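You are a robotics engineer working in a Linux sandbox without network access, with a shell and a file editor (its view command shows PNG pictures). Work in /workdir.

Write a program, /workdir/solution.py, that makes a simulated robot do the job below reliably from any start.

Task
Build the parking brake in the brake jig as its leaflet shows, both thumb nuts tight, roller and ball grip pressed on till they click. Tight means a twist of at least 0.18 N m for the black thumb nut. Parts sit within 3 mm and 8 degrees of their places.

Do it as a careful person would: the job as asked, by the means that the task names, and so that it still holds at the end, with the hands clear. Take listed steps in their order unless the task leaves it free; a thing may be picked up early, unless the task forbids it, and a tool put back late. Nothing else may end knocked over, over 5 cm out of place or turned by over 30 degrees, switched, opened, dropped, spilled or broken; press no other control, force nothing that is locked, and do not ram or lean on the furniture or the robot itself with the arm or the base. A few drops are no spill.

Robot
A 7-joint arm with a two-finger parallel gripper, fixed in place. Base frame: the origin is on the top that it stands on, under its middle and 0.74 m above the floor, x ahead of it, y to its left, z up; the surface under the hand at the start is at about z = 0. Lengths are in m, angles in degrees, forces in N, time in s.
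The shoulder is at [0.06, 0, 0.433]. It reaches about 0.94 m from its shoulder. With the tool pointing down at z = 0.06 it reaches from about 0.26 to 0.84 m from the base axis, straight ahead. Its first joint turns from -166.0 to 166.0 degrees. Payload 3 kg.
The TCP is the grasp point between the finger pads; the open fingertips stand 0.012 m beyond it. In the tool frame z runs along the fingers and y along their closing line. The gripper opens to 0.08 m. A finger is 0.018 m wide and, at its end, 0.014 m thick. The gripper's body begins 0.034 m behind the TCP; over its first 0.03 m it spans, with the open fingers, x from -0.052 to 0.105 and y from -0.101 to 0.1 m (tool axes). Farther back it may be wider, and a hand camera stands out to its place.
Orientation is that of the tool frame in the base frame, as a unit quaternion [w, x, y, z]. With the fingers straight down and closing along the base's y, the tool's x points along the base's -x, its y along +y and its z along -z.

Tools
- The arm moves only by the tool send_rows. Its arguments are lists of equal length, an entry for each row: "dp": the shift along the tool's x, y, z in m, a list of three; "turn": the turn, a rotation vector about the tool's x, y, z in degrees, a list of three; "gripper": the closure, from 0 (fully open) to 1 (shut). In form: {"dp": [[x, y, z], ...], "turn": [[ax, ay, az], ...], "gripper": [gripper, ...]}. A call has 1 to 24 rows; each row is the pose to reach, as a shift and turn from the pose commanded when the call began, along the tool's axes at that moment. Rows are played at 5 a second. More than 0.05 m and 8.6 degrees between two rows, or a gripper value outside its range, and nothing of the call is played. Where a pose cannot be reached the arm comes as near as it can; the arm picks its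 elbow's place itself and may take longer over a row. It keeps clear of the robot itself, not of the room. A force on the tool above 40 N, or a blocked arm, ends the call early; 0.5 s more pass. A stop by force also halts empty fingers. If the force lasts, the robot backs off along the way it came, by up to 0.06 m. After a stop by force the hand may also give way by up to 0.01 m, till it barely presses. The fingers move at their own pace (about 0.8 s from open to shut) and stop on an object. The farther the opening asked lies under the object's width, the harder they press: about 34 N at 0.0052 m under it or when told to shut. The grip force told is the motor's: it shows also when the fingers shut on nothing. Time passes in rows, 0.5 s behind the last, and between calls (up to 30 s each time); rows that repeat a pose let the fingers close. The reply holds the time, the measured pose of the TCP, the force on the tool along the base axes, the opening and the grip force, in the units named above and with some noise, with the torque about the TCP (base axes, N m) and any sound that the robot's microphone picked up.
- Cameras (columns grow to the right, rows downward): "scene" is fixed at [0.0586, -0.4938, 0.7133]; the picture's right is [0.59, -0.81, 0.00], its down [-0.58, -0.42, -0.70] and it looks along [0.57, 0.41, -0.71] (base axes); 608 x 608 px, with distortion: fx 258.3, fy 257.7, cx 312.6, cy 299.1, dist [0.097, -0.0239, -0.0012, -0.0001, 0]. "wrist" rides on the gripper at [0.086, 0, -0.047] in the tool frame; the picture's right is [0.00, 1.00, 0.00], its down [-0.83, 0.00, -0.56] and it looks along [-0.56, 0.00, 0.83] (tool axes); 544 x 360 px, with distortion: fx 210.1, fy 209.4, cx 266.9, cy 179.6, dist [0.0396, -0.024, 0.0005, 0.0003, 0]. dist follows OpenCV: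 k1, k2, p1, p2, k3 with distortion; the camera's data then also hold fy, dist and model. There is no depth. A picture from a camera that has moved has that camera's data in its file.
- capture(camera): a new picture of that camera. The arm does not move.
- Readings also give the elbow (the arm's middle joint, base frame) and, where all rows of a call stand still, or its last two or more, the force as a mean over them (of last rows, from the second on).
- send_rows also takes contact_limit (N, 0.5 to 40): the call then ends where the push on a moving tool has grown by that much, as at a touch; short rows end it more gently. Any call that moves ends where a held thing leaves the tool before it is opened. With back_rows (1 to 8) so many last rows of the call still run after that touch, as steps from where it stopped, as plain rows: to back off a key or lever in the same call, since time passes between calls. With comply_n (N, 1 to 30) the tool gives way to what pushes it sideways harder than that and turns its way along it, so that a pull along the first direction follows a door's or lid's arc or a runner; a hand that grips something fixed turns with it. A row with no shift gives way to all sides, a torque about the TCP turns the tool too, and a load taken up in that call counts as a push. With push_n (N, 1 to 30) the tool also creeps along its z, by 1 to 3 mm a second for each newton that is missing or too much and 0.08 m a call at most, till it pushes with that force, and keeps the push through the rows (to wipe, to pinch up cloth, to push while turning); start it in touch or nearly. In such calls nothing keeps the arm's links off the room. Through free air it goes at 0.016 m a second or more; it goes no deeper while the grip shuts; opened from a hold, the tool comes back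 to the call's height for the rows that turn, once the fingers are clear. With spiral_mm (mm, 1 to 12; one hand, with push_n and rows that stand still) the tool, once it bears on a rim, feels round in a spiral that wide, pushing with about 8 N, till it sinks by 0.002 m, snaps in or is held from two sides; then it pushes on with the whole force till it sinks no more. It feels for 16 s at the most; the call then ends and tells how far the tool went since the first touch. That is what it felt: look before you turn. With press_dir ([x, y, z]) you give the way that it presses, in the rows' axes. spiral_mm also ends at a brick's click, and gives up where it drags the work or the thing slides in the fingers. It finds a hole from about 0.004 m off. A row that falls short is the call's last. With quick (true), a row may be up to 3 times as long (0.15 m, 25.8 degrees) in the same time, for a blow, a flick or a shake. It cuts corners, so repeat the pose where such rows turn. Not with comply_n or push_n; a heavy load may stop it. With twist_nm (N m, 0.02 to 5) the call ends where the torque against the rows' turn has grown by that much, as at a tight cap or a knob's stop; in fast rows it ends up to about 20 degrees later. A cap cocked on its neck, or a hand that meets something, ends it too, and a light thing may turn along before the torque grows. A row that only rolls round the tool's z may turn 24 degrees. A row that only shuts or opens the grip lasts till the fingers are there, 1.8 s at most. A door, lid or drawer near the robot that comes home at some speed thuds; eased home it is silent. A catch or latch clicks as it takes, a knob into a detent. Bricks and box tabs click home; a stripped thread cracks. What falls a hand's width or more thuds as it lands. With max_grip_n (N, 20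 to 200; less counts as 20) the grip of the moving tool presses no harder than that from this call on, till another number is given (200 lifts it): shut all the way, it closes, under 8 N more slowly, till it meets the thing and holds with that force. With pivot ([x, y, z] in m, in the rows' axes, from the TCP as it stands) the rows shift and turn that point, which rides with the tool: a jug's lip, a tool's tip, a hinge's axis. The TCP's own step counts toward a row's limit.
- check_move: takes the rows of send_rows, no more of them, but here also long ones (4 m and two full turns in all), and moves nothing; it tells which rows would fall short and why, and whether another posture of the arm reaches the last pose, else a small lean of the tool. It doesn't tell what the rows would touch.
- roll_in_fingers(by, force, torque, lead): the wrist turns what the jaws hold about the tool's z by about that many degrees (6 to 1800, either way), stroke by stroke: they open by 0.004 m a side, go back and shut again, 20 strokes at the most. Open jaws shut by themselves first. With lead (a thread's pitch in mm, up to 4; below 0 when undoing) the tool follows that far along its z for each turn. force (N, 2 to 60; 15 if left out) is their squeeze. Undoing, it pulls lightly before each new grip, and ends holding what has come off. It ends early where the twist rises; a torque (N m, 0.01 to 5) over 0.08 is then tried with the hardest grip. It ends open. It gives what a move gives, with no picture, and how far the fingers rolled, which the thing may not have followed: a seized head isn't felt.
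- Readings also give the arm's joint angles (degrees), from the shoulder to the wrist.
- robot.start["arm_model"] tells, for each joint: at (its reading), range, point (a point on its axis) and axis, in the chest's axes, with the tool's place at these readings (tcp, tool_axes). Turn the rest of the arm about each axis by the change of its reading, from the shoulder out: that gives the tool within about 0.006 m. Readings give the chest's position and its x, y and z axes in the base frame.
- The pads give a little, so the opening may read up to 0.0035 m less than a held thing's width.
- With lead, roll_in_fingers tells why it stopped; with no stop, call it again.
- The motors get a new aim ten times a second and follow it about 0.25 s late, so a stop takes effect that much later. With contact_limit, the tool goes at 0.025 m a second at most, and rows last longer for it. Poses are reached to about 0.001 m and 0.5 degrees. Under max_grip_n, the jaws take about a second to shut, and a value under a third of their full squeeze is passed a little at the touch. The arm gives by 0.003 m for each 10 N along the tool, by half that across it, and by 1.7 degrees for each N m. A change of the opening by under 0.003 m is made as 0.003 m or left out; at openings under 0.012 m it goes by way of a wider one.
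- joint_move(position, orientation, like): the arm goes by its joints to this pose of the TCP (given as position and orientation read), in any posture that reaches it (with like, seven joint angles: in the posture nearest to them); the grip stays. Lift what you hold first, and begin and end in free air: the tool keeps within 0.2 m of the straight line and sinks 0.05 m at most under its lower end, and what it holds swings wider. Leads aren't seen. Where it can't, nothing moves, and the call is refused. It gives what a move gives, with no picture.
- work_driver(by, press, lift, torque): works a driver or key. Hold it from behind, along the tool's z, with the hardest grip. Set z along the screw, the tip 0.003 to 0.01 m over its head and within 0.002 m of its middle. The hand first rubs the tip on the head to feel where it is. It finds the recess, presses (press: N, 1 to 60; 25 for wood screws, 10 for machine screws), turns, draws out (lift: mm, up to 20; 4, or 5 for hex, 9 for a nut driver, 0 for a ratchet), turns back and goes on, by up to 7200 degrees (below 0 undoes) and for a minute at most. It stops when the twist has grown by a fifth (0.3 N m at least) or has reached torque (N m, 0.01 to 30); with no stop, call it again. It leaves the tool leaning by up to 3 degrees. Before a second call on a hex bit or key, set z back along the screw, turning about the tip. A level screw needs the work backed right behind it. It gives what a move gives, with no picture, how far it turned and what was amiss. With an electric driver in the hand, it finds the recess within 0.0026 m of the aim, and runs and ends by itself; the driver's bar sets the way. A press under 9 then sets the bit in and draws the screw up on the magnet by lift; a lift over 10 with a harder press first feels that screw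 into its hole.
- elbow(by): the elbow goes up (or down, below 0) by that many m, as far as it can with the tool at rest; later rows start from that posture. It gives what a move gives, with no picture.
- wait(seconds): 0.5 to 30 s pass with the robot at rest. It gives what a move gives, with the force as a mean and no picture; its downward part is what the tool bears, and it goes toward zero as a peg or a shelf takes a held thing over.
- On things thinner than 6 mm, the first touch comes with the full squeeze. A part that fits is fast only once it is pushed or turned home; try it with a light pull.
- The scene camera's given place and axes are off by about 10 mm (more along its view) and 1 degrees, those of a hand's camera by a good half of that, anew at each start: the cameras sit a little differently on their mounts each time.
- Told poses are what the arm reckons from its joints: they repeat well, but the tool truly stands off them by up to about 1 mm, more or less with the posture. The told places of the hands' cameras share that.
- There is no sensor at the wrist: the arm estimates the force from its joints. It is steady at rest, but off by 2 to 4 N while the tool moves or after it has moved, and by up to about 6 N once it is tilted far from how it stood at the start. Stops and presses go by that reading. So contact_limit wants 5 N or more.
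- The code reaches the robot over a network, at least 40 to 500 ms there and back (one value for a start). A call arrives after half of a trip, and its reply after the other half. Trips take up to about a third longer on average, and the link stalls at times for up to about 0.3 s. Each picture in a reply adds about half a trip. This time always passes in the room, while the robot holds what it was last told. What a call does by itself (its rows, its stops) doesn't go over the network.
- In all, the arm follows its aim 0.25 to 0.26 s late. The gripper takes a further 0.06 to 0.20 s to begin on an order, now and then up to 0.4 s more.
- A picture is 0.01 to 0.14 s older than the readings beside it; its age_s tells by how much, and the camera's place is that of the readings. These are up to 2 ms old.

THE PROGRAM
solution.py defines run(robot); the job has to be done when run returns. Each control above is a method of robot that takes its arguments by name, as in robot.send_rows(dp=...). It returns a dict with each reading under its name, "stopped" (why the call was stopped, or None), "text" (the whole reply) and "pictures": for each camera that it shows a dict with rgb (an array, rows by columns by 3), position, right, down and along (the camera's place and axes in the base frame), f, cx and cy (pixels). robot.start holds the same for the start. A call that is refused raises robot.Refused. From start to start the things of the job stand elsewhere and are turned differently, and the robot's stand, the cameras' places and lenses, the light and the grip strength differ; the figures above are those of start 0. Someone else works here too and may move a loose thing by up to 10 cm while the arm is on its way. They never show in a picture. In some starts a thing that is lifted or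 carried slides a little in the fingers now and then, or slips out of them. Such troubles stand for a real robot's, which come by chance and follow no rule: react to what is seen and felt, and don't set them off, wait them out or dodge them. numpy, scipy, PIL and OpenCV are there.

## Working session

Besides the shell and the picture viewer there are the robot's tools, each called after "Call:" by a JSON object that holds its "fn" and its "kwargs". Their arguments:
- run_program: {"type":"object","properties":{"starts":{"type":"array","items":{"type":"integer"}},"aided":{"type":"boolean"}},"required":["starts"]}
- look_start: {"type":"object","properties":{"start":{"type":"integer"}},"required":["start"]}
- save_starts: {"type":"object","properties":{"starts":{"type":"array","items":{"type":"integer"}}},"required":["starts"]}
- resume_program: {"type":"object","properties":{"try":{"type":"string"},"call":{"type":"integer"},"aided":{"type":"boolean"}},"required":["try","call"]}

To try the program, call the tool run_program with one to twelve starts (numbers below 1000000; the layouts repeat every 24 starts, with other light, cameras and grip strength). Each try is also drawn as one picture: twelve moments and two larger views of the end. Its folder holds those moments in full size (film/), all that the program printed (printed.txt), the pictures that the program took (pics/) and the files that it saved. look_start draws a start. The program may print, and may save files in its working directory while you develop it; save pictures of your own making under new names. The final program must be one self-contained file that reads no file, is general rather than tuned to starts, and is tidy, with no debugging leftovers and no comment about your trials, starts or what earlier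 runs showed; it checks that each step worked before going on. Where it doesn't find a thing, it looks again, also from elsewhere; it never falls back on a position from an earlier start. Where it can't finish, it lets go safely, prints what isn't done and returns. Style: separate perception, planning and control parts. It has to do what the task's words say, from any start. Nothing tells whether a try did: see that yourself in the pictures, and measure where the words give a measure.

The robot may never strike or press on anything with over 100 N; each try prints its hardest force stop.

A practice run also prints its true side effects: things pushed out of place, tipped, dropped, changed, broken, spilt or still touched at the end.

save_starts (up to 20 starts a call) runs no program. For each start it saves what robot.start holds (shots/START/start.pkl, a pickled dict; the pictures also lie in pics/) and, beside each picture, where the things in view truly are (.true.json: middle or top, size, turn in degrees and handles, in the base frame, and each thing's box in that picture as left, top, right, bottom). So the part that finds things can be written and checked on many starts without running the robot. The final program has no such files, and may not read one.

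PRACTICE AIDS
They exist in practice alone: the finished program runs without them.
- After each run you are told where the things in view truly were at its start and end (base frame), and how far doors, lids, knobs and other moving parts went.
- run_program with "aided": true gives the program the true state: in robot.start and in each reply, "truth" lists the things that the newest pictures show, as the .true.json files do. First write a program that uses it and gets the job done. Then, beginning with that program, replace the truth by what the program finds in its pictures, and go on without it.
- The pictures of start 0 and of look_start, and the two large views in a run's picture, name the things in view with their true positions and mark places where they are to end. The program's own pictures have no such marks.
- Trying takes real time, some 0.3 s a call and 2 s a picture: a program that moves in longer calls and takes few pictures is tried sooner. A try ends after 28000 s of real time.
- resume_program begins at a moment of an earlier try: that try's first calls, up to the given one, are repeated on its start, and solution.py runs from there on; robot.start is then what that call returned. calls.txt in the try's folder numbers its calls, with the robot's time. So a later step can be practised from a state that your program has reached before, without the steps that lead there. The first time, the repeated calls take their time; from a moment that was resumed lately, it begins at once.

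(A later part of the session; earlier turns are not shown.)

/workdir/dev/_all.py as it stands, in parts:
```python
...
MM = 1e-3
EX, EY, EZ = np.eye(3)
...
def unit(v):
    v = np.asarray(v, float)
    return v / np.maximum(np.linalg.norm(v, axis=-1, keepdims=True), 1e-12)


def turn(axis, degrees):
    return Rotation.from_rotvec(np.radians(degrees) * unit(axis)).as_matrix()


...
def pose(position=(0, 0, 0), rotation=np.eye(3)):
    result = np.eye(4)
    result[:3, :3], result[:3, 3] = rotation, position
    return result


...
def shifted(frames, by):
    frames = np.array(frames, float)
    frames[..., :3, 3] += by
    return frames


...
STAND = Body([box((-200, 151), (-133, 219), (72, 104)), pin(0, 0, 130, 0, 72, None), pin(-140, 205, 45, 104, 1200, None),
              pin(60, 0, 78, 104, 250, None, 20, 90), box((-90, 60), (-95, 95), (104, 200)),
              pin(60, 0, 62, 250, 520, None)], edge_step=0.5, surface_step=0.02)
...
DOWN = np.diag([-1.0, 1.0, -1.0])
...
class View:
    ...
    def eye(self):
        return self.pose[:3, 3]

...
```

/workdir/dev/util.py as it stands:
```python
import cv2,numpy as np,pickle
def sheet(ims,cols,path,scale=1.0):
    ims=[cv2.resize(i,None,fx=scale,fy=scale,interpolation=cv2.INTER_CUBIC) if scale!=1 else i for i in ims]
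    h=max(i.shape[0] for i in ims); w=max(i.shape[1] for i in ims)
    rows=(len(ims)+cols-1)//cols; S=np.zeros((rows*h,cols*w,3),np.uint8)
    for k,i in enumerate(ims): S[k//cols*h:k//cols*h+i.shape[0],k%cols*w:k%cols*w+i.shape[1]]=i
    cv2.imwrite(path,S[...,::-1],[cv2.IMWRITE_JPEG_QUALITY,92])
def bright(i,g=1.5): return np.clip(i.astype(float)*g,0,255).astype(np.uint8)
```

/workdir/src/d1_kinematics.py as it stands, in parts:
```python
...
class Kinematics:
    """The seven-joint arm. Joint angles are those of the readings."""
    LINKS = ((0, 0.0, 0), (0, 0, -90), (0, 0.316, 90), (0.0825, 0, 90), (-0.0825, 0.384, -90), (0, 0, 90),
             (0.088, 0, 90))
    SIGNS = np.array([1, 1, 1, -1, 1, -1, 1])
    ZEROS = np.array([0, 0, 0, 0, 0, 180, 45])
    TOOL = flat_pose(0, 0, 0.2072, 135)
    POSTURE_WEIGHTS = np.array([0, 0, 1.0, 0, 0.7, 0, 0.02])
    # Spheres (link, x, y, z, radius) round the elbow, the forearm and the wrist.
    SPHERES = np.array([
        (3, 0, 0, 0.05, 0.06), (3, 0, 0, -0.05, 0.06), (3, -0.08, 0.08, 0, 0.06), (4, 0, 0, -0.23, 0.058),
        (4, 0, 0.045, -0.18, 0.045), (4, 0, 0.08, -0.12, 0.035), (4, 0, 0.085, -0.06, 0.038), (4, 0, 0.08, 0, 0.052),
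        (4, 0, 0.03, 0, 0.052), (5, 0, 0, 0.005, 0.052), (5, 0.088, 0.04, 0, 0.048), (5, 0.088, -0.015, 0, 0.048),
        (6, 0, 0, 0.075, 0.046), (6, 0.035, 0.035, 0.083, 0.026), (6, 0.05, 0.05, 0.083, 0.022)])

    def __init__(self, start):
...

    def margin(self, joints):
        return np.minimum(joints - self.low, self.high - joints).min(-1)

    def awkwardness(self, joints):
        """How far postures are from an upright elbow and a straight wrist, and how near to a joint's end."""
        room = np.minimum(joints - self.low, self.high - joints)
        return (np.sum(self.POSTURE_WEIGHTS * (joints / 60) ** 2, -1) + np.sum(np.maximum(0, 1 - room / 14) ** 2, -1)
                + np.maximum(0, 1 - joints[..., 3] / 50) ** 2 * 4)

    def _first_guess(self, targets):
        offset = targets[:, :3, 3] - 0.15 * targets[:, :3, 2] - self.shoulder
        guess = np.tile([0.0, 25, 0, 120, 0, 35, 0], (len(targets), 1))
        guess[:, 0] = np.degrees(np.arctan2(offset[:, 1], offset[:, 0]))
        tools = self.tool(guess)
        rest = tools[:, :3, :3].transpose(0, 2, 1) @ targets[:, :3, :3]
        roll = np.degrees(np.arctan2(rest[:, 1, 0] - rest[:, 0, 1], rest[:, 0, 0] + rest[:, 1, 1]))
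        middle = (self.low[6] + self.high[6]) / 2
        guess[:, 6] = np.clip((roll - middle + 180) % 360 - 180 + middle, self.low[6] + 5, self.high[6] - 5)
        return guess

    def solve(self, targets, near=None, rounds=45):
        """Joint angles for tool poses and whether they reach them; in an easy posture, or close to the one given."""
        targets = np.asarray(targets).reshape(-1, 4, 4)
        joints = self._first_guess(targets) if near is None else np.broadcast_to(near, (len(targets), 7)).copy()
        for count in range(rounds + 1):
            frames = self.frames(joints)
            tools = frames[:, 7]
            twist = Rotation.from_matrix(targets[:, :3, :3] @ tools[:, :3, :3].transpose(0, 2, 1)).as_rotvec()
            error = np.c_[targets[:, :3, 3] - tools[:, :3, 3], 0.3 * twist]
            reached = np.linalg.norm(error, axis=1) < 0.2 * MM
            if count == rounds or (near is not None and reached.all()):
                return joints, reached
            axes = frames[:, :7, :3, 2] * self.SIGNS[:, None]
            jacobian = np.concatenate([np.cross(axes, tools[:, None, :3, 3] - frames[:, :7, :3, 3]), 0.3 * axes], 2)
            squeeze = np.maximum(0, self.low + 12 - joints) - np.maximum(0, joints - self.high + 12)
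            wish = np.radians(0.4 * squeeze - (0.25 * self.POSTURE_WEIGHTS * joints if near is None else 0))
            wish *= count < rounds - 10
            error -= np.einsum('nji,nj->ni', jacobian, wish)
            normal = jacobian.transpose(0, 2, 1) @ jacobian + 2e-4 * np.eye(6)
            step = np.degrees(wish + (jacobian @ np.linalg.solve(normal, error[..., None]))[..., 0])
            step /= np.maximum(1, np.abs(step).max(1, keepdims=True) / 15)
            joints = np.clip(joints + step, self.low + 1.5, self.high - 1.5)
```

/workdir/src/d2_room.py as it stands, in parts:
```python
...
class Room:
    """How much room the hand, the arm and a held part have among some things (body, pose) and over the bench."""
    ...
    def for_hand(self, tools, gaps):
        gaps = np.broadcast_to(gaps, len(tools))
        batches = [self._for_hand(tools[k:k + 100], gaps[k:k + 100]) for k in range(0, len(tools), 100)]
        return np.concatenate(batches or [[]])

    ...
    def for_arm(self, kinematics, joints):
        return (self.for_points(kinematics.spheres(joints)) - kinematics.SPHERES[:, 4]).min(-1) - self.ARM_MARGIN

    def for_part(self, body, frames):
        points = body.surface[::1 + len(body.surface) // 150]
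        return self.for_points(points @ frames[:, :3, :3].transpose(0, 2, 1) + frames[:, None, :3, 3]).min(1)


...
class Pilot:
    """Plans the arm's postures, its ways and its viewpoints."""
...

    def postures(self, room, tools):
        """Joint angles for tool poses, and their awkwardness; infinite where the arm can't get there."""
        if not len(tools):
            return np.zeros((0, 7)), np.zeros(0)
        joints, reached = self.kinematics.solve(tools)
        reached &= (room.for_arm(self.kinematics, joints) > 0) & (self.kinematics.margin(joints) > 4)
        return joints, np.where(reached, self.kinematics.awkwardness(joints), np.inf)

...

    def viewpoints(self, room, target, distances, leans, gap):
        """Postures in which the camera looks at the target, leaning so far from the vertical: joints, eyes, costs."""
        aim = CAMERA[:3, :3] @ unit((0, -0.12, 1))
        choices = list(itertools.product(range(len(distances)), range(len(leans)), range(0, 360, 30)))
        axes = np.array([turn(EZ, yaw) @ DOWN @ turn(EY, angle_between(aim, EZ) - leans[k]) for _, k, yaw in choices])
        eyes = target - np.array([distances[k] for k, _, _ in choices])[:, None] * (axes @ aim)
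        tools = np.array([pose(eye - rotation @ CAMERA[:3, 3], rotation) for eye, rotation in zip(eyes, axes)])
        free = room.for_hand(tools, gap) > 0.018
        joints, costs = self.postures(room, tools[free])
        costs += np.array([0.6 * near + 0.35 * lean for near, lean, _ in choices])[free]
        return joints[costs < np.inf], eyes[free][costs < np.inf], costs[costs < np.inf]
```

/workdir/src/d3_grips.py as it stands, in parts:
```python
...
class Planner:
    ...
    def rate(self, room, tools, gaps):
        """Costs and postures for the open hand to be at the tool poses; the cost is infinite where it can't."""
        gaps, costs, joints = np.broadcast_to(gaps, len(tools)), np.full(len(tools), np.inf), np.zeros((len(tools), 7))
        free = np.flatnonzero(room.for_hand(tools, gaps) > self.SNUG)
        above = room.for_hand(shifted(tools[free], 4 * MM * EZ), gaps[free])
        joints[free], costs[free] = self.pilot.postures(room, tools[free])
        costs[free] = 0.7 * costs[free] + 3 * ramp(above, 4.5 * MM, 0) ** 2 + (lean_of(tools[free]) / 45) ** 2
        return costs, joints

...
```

```bash
cd /workdir && cp src/d1_kinematics.py dev/old_kinematics.txt && python3 - <<'E'
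p='src/d1_kinematics.py'; s=open(p).read()
a=s.index('    def awkwardness')
s=s[:a]+'''    def awkwardness(self, joints):
        """How far postures are from an upright elbow and a straight wrist, and how near to a joint's end."""
        room = np.minimum(joints - self.low, self.high - joints)
        cost = (np.sum(self.POSTURE_WEIGHTS * (joints / 60) ** 2, -1) + np.sum(np.maximum(0, 1 - room / 14) ** 2, -1) * 1.5
                + np.maximum(0, 1 - joints[..., 3] / 50) ** 2 * 4)
        return np.where(room.min(-1) > 2.5, cost, np.inf)

    def solve(self, tools, wrists):
        """For each tool pose and each of its angles of the last joint, the four postures (not numbers if none)."""
        def spun(axis, angles):
            return Rotation.from_rotvec(np.nan_to_num(angles).reshape(-1, 1) * axis).as_matrix().reshape(angles.shape + (3, 3))

        def times(rotations, vectors):
            return np.einsum('...ij,...j->...i', rotations, vectors)

        upper, fore = -0.0825 - 0.316j, -0.0825 + 0.384j
        q7 = np.radians(wrists + self.ZEROS[6])[..., None]
        sixth = (tools[:, :3, :3] @ self.TOOL[:3, :3].T)[:, None, None] @ spun(-EZ, q7) @ turn(EX, -90)
        flange = tools[:, :3, 3] - self.TOOL[2, 3] * tools[:, :3, 2]
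        back = times(sixth.swapaxes(-1, -2), (self.shoulder - flange)[:, None, None]) + 0.088 * EX
        with np.errstate(invalid='ignore'):
            bend = np.arccos((abs(upper) ** 2 + abs(fore) ** 2 - np.sum(back ** 2, -1)) / (2 * abs(upper * fore)))
            q4 = bend + np.angle(upper) - np.angle(fore)
            chord = upper * np.exp(-1j * q4) - fore
            rise = np.arcsin(chord.imag / np.hypot(back[..., 0], back[..., 1]))
        q6 = np.concatenate([rise, np.pi - rise], -1) - np.arctan2(back[..., 1], back[..., 0])
        back = times(spun(EZ, q6), back) * np.sign(chord.real)[..., None]
        q5 = np.arctan2(back[..., 2], back[..., 0])
        third = sixth @ spun(-EZ, q6) @ spun(-EY, q5) @ spun(-EZ, q4) @ turn(EX, -90)
        q1, q3 = np.arctan2(third[..., 1, 2], third[..., 0, 2]), np.arctan2(third[..., 2, 1], -third[..., 2, 0])
        q2 = np.arccos(np.clip(third[..., 2, 2], -1, 1))
        angles = np.concatenate([np.stack(np.broadcast_arrays(q1 + half, sign * q2, q3 + half, q4, q5, q6, q7), -1)
                                 for half, sign in ((0, 1), (np.pi, -1))], -2)
        joints, middle = (np.degrees(angles) - self.ZEROS) * self.SIGNS, (self.low + self.high) / 2
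        return ((joints - middle + 180) % 360 - 180 + middle).reshape(len(tools), -1, 7)

    def solve_near(self, tool, joints, spread):
        """The easy posture for a tool pose that is nearest to the joint angles, or None."""
        postures = self.solve(tool[None], joints[6] + np.linspace(-spread, spread, 41)[None])[0]
        costs = np.nan_to_num(np.sum((postures - joints) ** 2, 1), nan=np.inf) / (30 * spread) + self.awkwardness(postures)
        return postures[costs.argmin()] if costs.min() < np.inf else None
'''
s=s.replace("POSTURE_WEIGHTS = np.array([0, 0, 1.0, 0, 0.7, 0, 0.02])","POSTURE_WEIGHTS = np.array([0.05, 0, 0.8, 0, 0.6, 0, 0.02])")
s=s.replace('''    def margin(self, joints):
        return np.minimum(joints - self.low, self.high - joints).min(-1)

''','')
open(p,'w').write(s)

p='src/d2_room.py'; s=open(p).read()
a=s.index('    def postures('); b=s.index('    def viewpoints')
s=s[:a]+'''    def postures(self, room, tools, rise=0.0):
        """Joint angles for tool poses, and their awkwardness; infinite where the arm can't get there. They are chosen
        so that the tool can also rise from there."""
        def rated(wrists):
            postures = kinematics.solve(tools, wrists)
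            costs = kinematics.awkwardness(postures)
            if rise:
                costs = (costs + np.minimum(kinematics.awkwardness(kinematics.solve(shifted(tools, rise * EZ), wrists)), 8)) / 2
            return postures, costs

        kinematics, rows = self.kinematics, np.arange(len(tools))
        if not len(tools):
            return np.zeros((0, 7)), np.zeros(0)
        coarse = rated(np.tile(np.arange(kinematics.low[6] + 4, kinematics.high[6], 9), (len(tools), 1)))
        fine = rated(np.nan_to_num(coarse[0][rows, coarse[1].argmin(1), 6:]) + np.array([-4.5, -3, -1.5, 1.5, 3, 4.5]))
        postures, costs = (np.concatenate(pair, 1) for pair in zip(coarse, fine))
        joints, best = np.zeros((len(tools), 7)), np.full(len(tools), np.inf)
        for column in np.argsort(costs, 1).T[[0, 6, 9, 12, 15]]:
            open_ = np.flatnonzero((best == np.inf) & (costs[rows, column] < np.inf))
            if len(open_):
                open_ = open_[room.for_arm(kinematics, postures[open_, column[open_]]) > 0]
                joints[open_], best[open_] = postures[open_, column[open_]], costs[open_, column[open_]]
        return joints, best

    def follow(self, room, joints, tools):
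        """The posture after the tool has gone through these poses, or None if the arm can't follow."""
        for tool in tools:
            before, joints = joints, self.kinematics.solve_near(tool, joints, 3)
            if joints is None or np.abs(joints - before).max() > 25 or room.for_arm(self.kinematics, joints) < 0:
                return None
        return joints

    def way_is_free(self, room, way, gap, load):
        """Whether even turns of the joints from posture to posture keep clear; near its ends, the way may be as tight
        as they are."""
        joints = np.vstack([np.linspace(a, b, 4 + int(np.abs(b - a).max() / 2.5)) for a, b in zip(way, way[1:])])
        tools = self.kinematics.tool(joints)
        free = np.minimum(room.for_hand(tools, gap), room.for_arm(self.kinematics, joints))
        if load:
            free = np.minimum(free, room.for_part(load[0], tools @ load[1]))
        gone = np.cumsum(np.r_[0, np.linalg.norm(np.diff(tools[:, :3, 3], axis=0), axis=1) + 1 * MM])
        wanted = np.minimum(free[0] + 0.1 * gone, free[-1] + 0.1 * (gone[-1] - gone)) - 1 * MM
        return np.all(free >= np.minimum(wanted, 0.018))

    def route(self, room, start, goal, gap, load=None):
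        """Postures that lead from start to goal; load is a held body with its pose in the tool."""
        def raised(joints, rise):
            tool = self.kinematics.tool(joints)
            outward = (tool[:3, 3] - self.kinematics.shoulder) * (1, 1, 0)
            inward = np.clip(0.5 - np.linalg.norm(outward), -0.5 * rise, rise) * unit(outward)
            return self.kinematics.solve_near(shifted(tool, rise * EZ + inward), joints, 40)

        def ways():
            yield [goal]
            for rise in (0.04, 0.09, 0.16, 0.25):
                first, middle, last = raised(start, rise), raised((start + goal) / 2, 1.2 * rise), raised(goal, rise)
                yield from ([middle, goal], [first, goal], [last, goal], [first, last, goal], [first, middle, last, goal])

        return next((way for way in ways() if all(joints is not None for joints in way)
                     and self.way_is_free(room, [start] + way, gap, load)), None)

'''+s[b:]
open(p,'w').write(s)
p='src/d3_grips.py'; s=open(p).read()
s=s.replace("self.pilot.postures(room, tools[free])","self.pilot.postures(room, tools[free], self.RISE)")
open(p,'w').write(s)
E
cd dev; cat > t22.py <<'E'
from lib import *
st=pickle.load(open(f'/workdir/shots/5/start.pkl','rb')); P=Pilot(st); K=P.kinematics; r=np.random.default_rng(0)
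q=r.uniform(K.low+5,K.high-5,(500,7)); q[:,3]=r.uniform(30,170,500); T=K.tool(q); t0=time.time(); S=K.solve(T,q[:,6:]); print(np.nanmin(np.abs(S-q[:,None]).max(2),1).max())
room=Room([(STAND,np.eye(4))])
for lean in (0,15):
  for x in (.18,.2,.22,.24,.26,.28,.3,.34,.5,.8,.84):
    T=np.array([pose((x,-.17,.05)if x<.3 else (x,0,.05),turn(EY,lean)@turn(EZ,y)@DOWN) for y in (0,90)]); t0=time.time(); j,c=P.postures(room,T,.055); print(lean,x,c,j.round()[0],room.for_hand(T,.03)*1000)
T=np.repeat(T,250,0); t0=time.time(); P.postures(room,T,.055); print(time.time()-t0)
E
OMP_NUM_THREADS=1 python3 t22.py
```

```text
5.67297320230864e-11
0 0.18 [3.02 3.06] [   6.   40.  -30.  160.  129.   25. -150.] [2.03 8.  ]
0 0.2 [2.83 2.87] [  10.   40.  -31.  159.  127.   24. -144.] [16.    9.93]
0 0.22 [2.64 2.68] [  13.   41.  -31.  157.  124.   24. -138.] [18.    9.93]
0 0.24 [2.46 2.48] [  16.   41.  -32.  156.  120.   24. -132.] [18.    9.93]
0 0.26 [1.17 1.22] [-22.  39. -24. 165. -35. -26.  -8.] [18.   11.05]
0 0.28 [0.7  0.77] [-32.  35.  -8. 166. -13. -21. -26.] [18. 22.]
0 0.3 [2.53 2.49] [ -58.   40.   31.  157. -122.   23.   90.] [30. 30.]
0 0.34 [0.63 0.67] [  0.  35.  -0. 166.  -1. -20.   0.] [30. 30.]
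0 0.5 [0.   0.04] [ -0.  37.   0. 141.  -1.   2.   0.] [30. 30.]
0 0.8 [0.   0.04] [-1. 68.  1. 67. -1. 44.  0.] [30. 30.]
0 0.84 [0.07 0.11] [-1. 82.  1. 41. -2. 57.  0.] [30. 30.]
15 0.18 [1.38 1.51] [-41.  37.  11. 165.  59. -17. -88.] [15.56 11.4 ]
15 0.2 [1.16 1.24] [-30.  35.   3. 165.  50. -11. -76.] [18. 12.]
15 0.22 [0.93 0.97] [-19.  35. -27. 164. -48.  -6.   4.] [18. 12.]
15 0.24 [0.66 0.71] [-20.  33. -22. 164. -35.  -3.  -6.] [18. 12.]
15 0.26 [0.4  0.46] [-19.  32. -16. 163. -15.  -1. -19.] [23.31 18.35]
15 0.28 [0.21 0.27] [-18.  32. -14. 161.  -9.   2. -22.] [30. 30.]
15 0.3 [0.51 0.54] [ -0.  30.  -0. 165.  -1.  -0.   0.] [30. 30.]
15 0.34 [0.06 0.1 ] [ -0.  30.   0. 159.  -1.   6.   0.] [30. 30.]
15 0.5 [0.   0.04] [ -1.  37.   0. 132.  -1.  26.   0.] [30. 30.]
15 0.8 [inf inf] [0. 0. 0. 0. 0. 0. 0.] [30. 30.]
15 0.84 [inf inf] [0. 0. 0. 0. 0. 0. 0.] [30. 30.]
0.11251616477966309
```

```bash
cd /workdir && ls -la . src dev && wc -l src/*.py
```

```text
.:
total 148
drwxr-xr-x  8 agent agent   4096 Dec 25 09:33 .
drwxr-xr-x 22 root  root    4096 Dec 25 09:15 ..
drwxr-xr-x  3 agent agent   4096 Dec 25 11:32 dev
drwxr-xr-x  2 agent agent   4096 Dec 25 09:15 pics
drwxr-xr-x 56 agent agent   4096 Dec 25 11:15 runs
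drwxr-xr-x 26 agent agent   4096 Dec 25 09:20 shots
-rw-r--r--  1 agent agent 110036 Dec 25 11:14 solution.py
drwxr-xr-x  2 agent agent   4096 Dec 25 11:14 src
drwxr-xr-x  3 agent agent   4096 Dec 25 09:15 start0

dev:
total 612
drwxr-xr-x 3 agent agent   4096 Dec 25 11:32 .
drwxr-xr-x 8 agent agent   4096 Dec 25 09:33 ..
-rw-r--r-- 1 agent agent 105595 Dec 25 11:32 _all.py
-rw-r--r-- 1 agent agent   8090 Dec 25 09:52 boards.pkl
-rw-r--r-- 1 agent agent   8940 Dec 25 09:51 cal.pkl
-rw-r--r-- 1 agent agent   1479 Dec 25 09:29 e1.py
-rw-r--r-- 1 agent agent   1272 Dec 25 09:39 e2.py
-rw-r--r-- 1 agent agent   2428 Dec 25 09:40 e3.py
-rw-r--r-- 1 agent agent    485 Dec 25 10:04 e4.py
-rw-r--r-- 1 agent agent    473 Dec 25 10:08 e5.py
-rw-r--r-- 1 agent agent   1277 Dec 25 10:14 e6.py
-rw-r--r-- 1 agent agent    372 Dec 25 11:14 e7.py
-rw-r--r-- 1 agent agent    790 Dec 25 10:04 fake.py
-rw-r--r-- 1 agent agent   9393 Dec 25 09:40 fit0.py
-rw-r--r-- 1 agent agent   1511 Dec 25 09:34 jig.pkl
-rw-r--r-- 1 agent agent   1511 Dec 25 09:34 jig2.pkl
-rw-r--r-- 1 agent agent   2072 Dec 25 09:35 jig3.pkl
-rw-r--r-- 1 agent agent   6184 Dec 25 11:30 lib.py
-rw-r--r-- 1 agent agent   1955 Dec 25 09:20 lib0.py
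-rw-r--r-- 1 agent agent   1666 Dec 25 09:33 m1.py
-rw-r--r-- 1 agent agent   1357 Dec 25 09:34 m2.py
-rw-r--r-- 1 agent agent    687 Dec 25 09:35 m3.py
-rw-r--r-- 1 agent agent   3865 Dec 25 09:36 m4.py
-rw-r--r-- 1 agent agent    601 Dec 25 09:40 m5.py
-rw-r--r-- 1 agent agent   1283 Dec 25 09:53 m6.py
-rw-r--r-- 1 agent agent   3398 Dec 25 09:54 m7.py
-rwxr-xr-x 1 agent agent    178 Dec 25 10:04 mk.sh
-rw-r--r-- 1 agent agent   4232 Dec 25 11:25 o1.txt
-rw-r--r-- 1 agent agent   3916 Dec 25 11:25 o2.txt
-rw-r--r-- 1 agent agent   5412 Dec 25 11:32 old_kinematics.txt
-rw-r--r-- 1 agent agent   2209 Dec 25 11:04 p1.py
-rw-r--r-- 1 agent agent   1218 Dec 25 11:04 p2.py
-rw-r--r-- 1 agent agent    161 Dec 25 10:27 r1.sh
-rw-r--r-- 1 agent agent    185 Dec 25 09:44 s1.py
-rw-r--r-- 1 agent agent    694 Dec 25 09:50 s2.py
-rw-r--r-- 1 agent agent   1685 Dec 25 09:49 s3.py
-rw-r--r-- 1 agent agent    224 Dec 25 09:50 s4.py
-rw-r--r-- 1 agent agent   1657 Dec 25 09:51 s5.py
-rw-r--r-- 1 agent agent    692 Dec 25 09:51 s6.py
-rw-r--r-- 1 agent agent   1630 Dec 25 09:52 s7.py
-rw-r--r-- 1 agent agent   1394 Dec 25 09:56 s8.py
-rw-r--r-- 1 agent agent  30322 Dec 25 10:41 stats.pkl
-rw-r--r-- 1 agent agent   1869 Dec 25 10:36 t1.py
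-rw-r--r-- 1 agent agent   1059 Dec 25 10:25 t10.py
-rw-r--r-- 1 agent agent   1003 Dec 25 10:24 t11.py
-rw-r--r-- 1 agent agent    811 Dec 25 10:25 t12.py
-rw-r--r-- 1 agent agent    807 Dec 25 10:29 t13.py
-rw-r--r-- 1 agent agent    818 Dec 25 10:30 t14.py
-rw-r--r-- 1 agent agent    509 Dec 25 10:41 t15.py
-rw-r--r-- 1 agent agent    892 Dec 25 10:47 t16.py
-rw-r--r-- 1 agent agent   1047 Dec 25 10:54 t17.py
-rw-r--r-- 1 agent agent    317 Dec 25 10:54 t18.py
-rw-r--r-- 1 agent agent    628 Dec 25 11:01 t19.py
-rw-r--r-- 1 agent agent   1041 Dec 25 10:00 t2.py
-rw-r--r-- 1 agent agent   1435 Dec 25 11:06 t20.py
-rw-r--r-- 1 agent agent    724 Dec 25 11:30 t21.py
-rw-r--r-- 1 agent agent    701 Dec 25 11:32 t22.py
-rw-r--r-- 1 agent agent    453 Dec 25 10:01 t3.py
-rw-r--r-- 1 agent agent    495 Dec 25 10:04 t4.py
-rw-r--r-- 1 agent agent    550 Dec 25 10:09 t5.py
-rw-r--r-- 1 agent agent    873 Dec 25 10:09 t6.py
-rw-r--r-- 1 agent agent    947 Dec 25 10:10 t7.py
-rw-r--r-- 1 agent agent    344 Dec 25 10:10 t8.py
-rw-r--r-- 1 agent agent    630 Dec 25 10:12 t9.py
-rw-r--r-- 1 agent agent   5227 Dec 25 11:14 trace.py
-rw-r--r-- 1 agent agent    553 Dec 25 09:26 util.py
drwxr-xr-x 2 agent agent   4096 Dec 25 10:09 v
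-rw-r--r-- 1 agent agent   3046 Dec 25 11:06 w24.pkl
-rw-r--r-- 1 agent agent   3046 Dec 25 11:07 w25.pkl
-rw-r--r-- 1 agent agent   3046 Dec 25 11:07 w26.pkl
-rw-r--r-- 1 agent agent   3046 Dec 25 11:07 w27.pkl
-rw-r--r-- 1 agent agent   3046 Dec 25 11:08 w28.pkl
-rw-r--r-- 1 agent agent   3046 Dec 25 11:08 w29.pkl
-rw-r--r-- 1 agent agent   3046 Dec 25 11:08 w30.pkl
-rw-r--r-- 1 agent agent   3046 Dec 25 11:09 w31.pkl
-rw-r--r-- 1 agent agent   3046 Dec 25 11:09 w32.pkl
-rw-r--r-- 1 agent agent   3046 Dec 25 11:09 w33.pkl
-rw-r--r-- 1 agent agent   3046 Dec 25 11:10 w34.pkl
-rw-r--r-- 1 agent agent   3046 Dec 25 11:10 w35.pkl
-rw-r--r-- 1 agent agent   3046 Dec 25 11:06 w36.pkl
-rw-r--r-- 1 agent agent   3046 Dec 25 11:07 w37.pkl
-rw-r--r-- 1 agent agent   3046 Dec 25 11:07 w38.pkl
-rw-r--r-- 1 agent agent   3046 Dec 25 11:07 w39.pkl
-rw-r--r-- 1 agent agent   3046 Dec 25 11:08 w40.pkl
-rw-r--r-- 1 agent agent   3046 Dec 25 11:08 w41.pkl
-rw-r--r-- 1 agent agent   3046 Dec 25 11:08 w42.pkl
-rw-r--r-- 1 agent agent   3046 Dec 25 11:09 w43.pkl
-rw-r--r-- 1 agent agent   3046 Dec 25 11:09 w44.pkl
-rw-r--r-- 1 agent agent   3046 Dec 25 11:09 w45.pkl
-rw-r--r-- 1 agent agent   3046 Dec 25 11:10 w46.pkl
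-rw-r--r-- 1 agent agent   3046 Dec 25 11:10 w47.pkl
-rw-r--r-- 1 agent agent   3046 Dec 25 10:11 w48.pkl
-rw-r--r-- 1 agent agent   3046 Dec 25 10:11 w49.pkl
-rw-r--r-- 1 agent agent   3046 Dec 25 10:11 w50.pkl
-rw-r--r-- 1 agent agent   3046 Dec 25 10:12 w51.pkl
-rw-r--r-- 1 agent agent   3046 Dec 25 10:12 w52.pkl
-rw-r--r-- 1 agent agent   3046 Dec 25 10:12 w53.pkl
-rw-r--r-- 1 agent agent   3046 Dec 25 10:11 w54.pkl
-rw-r--r-- 1 agent agent   3046 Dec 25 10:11 w55.pkl
-rw-r--r-- 1 agent agent   3046 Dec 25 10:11 w56.pkl
-rw-r--r-- 1 agent agent   3046 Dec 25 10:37 w57.pkl
-rw-r--r-- 1 agent agent   3046 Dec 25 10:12 w58.pkl
-rw-r--r-- 1 agent agent   3046 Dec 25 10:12 w59.pkl
-rw-r--r-- 1 agent agent   3046 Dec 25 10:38 w63.pkl
-rw-r--r-- 1 agent agent   3046 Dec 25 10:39 w65.pkl
-rw-r--r-- 1 agent agent   3046 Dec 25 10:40 w67.pkl
-rw-r--r-- 1 agent agent   3046 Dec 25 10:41 w71.pkl
-rw-r--r-- 1 agent agent   3046 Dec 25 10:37 w74.pkl
-rw-r--r-- 1 agent agent   3046 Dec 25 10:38 w75.pkl
-rw-r--r-- 1 agent agent   3046 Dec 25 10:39 w79.pkl
-rw-r--r-- 1 agent agent   3046 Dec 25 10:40 w82.pkl

src:
total 144
drwxr-xr-x 2 agent agent  4096 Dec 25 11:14 .
drwxr-xr-x 8 agent agent  4096 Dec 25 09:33 ..
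-rw-r--r-- 1 agent agent 11525 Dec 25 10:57 a_geometry.py
-rw-r--r-- 1 agent agent  9195 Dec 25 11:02 b_shapes.py
-rw-r--r-- 1 agent agent 12737 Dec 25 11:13 c1_views.py
-rw-r--r-- 1 agent agent 13277 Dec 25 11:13 c2_search.py
-rw-r--r-- 1 agent agent  2339 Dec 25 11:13 c3_world.py
-rw-r--r-- 1 agent agent  3360 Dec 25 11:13 c4_checks.py
-rw-r--r-- 1 agent agent  5549 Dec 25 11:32 d1_kinematics.py
-rw-r--r-- 1 agent agent  8636 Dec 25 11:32 d2_room.py
-rw-r--r-- 1 agent agent 12557 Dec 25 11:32 d3_grips.py
-rw-r--r-- 1 agent agent  2267 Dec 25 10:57 d4_seats.py
-rw-r--r-- 1 agent agent  3040 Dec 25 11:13 e1_arm.py
-rw-r--r-- 1 agent agent  9618 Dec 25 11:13 f1_eyes.py
-rw-r--r-- 1 agent agent  7259 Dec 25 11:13 f2_hands.py
-rw-r--r-- 1 agent agent  4236 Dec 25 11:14 g_job.py
   256 src/a_geometry.py
   150 src/b_shapes.py
   213 src/c1_views.py
   224 src/c2_search.py
    56 src/c3_world.py
    56 src/c4_checks.py
    89 src/d1_kinematics.py
   148 src/d2_room.py
   203 src/d3_grips.py
    44 src/d4_seats.py
    75 src/e1_arm.py
   169 src/f1_eyes.py
   142 src/f2_hands.py
    89 src/g_job.py
  1914 total
```

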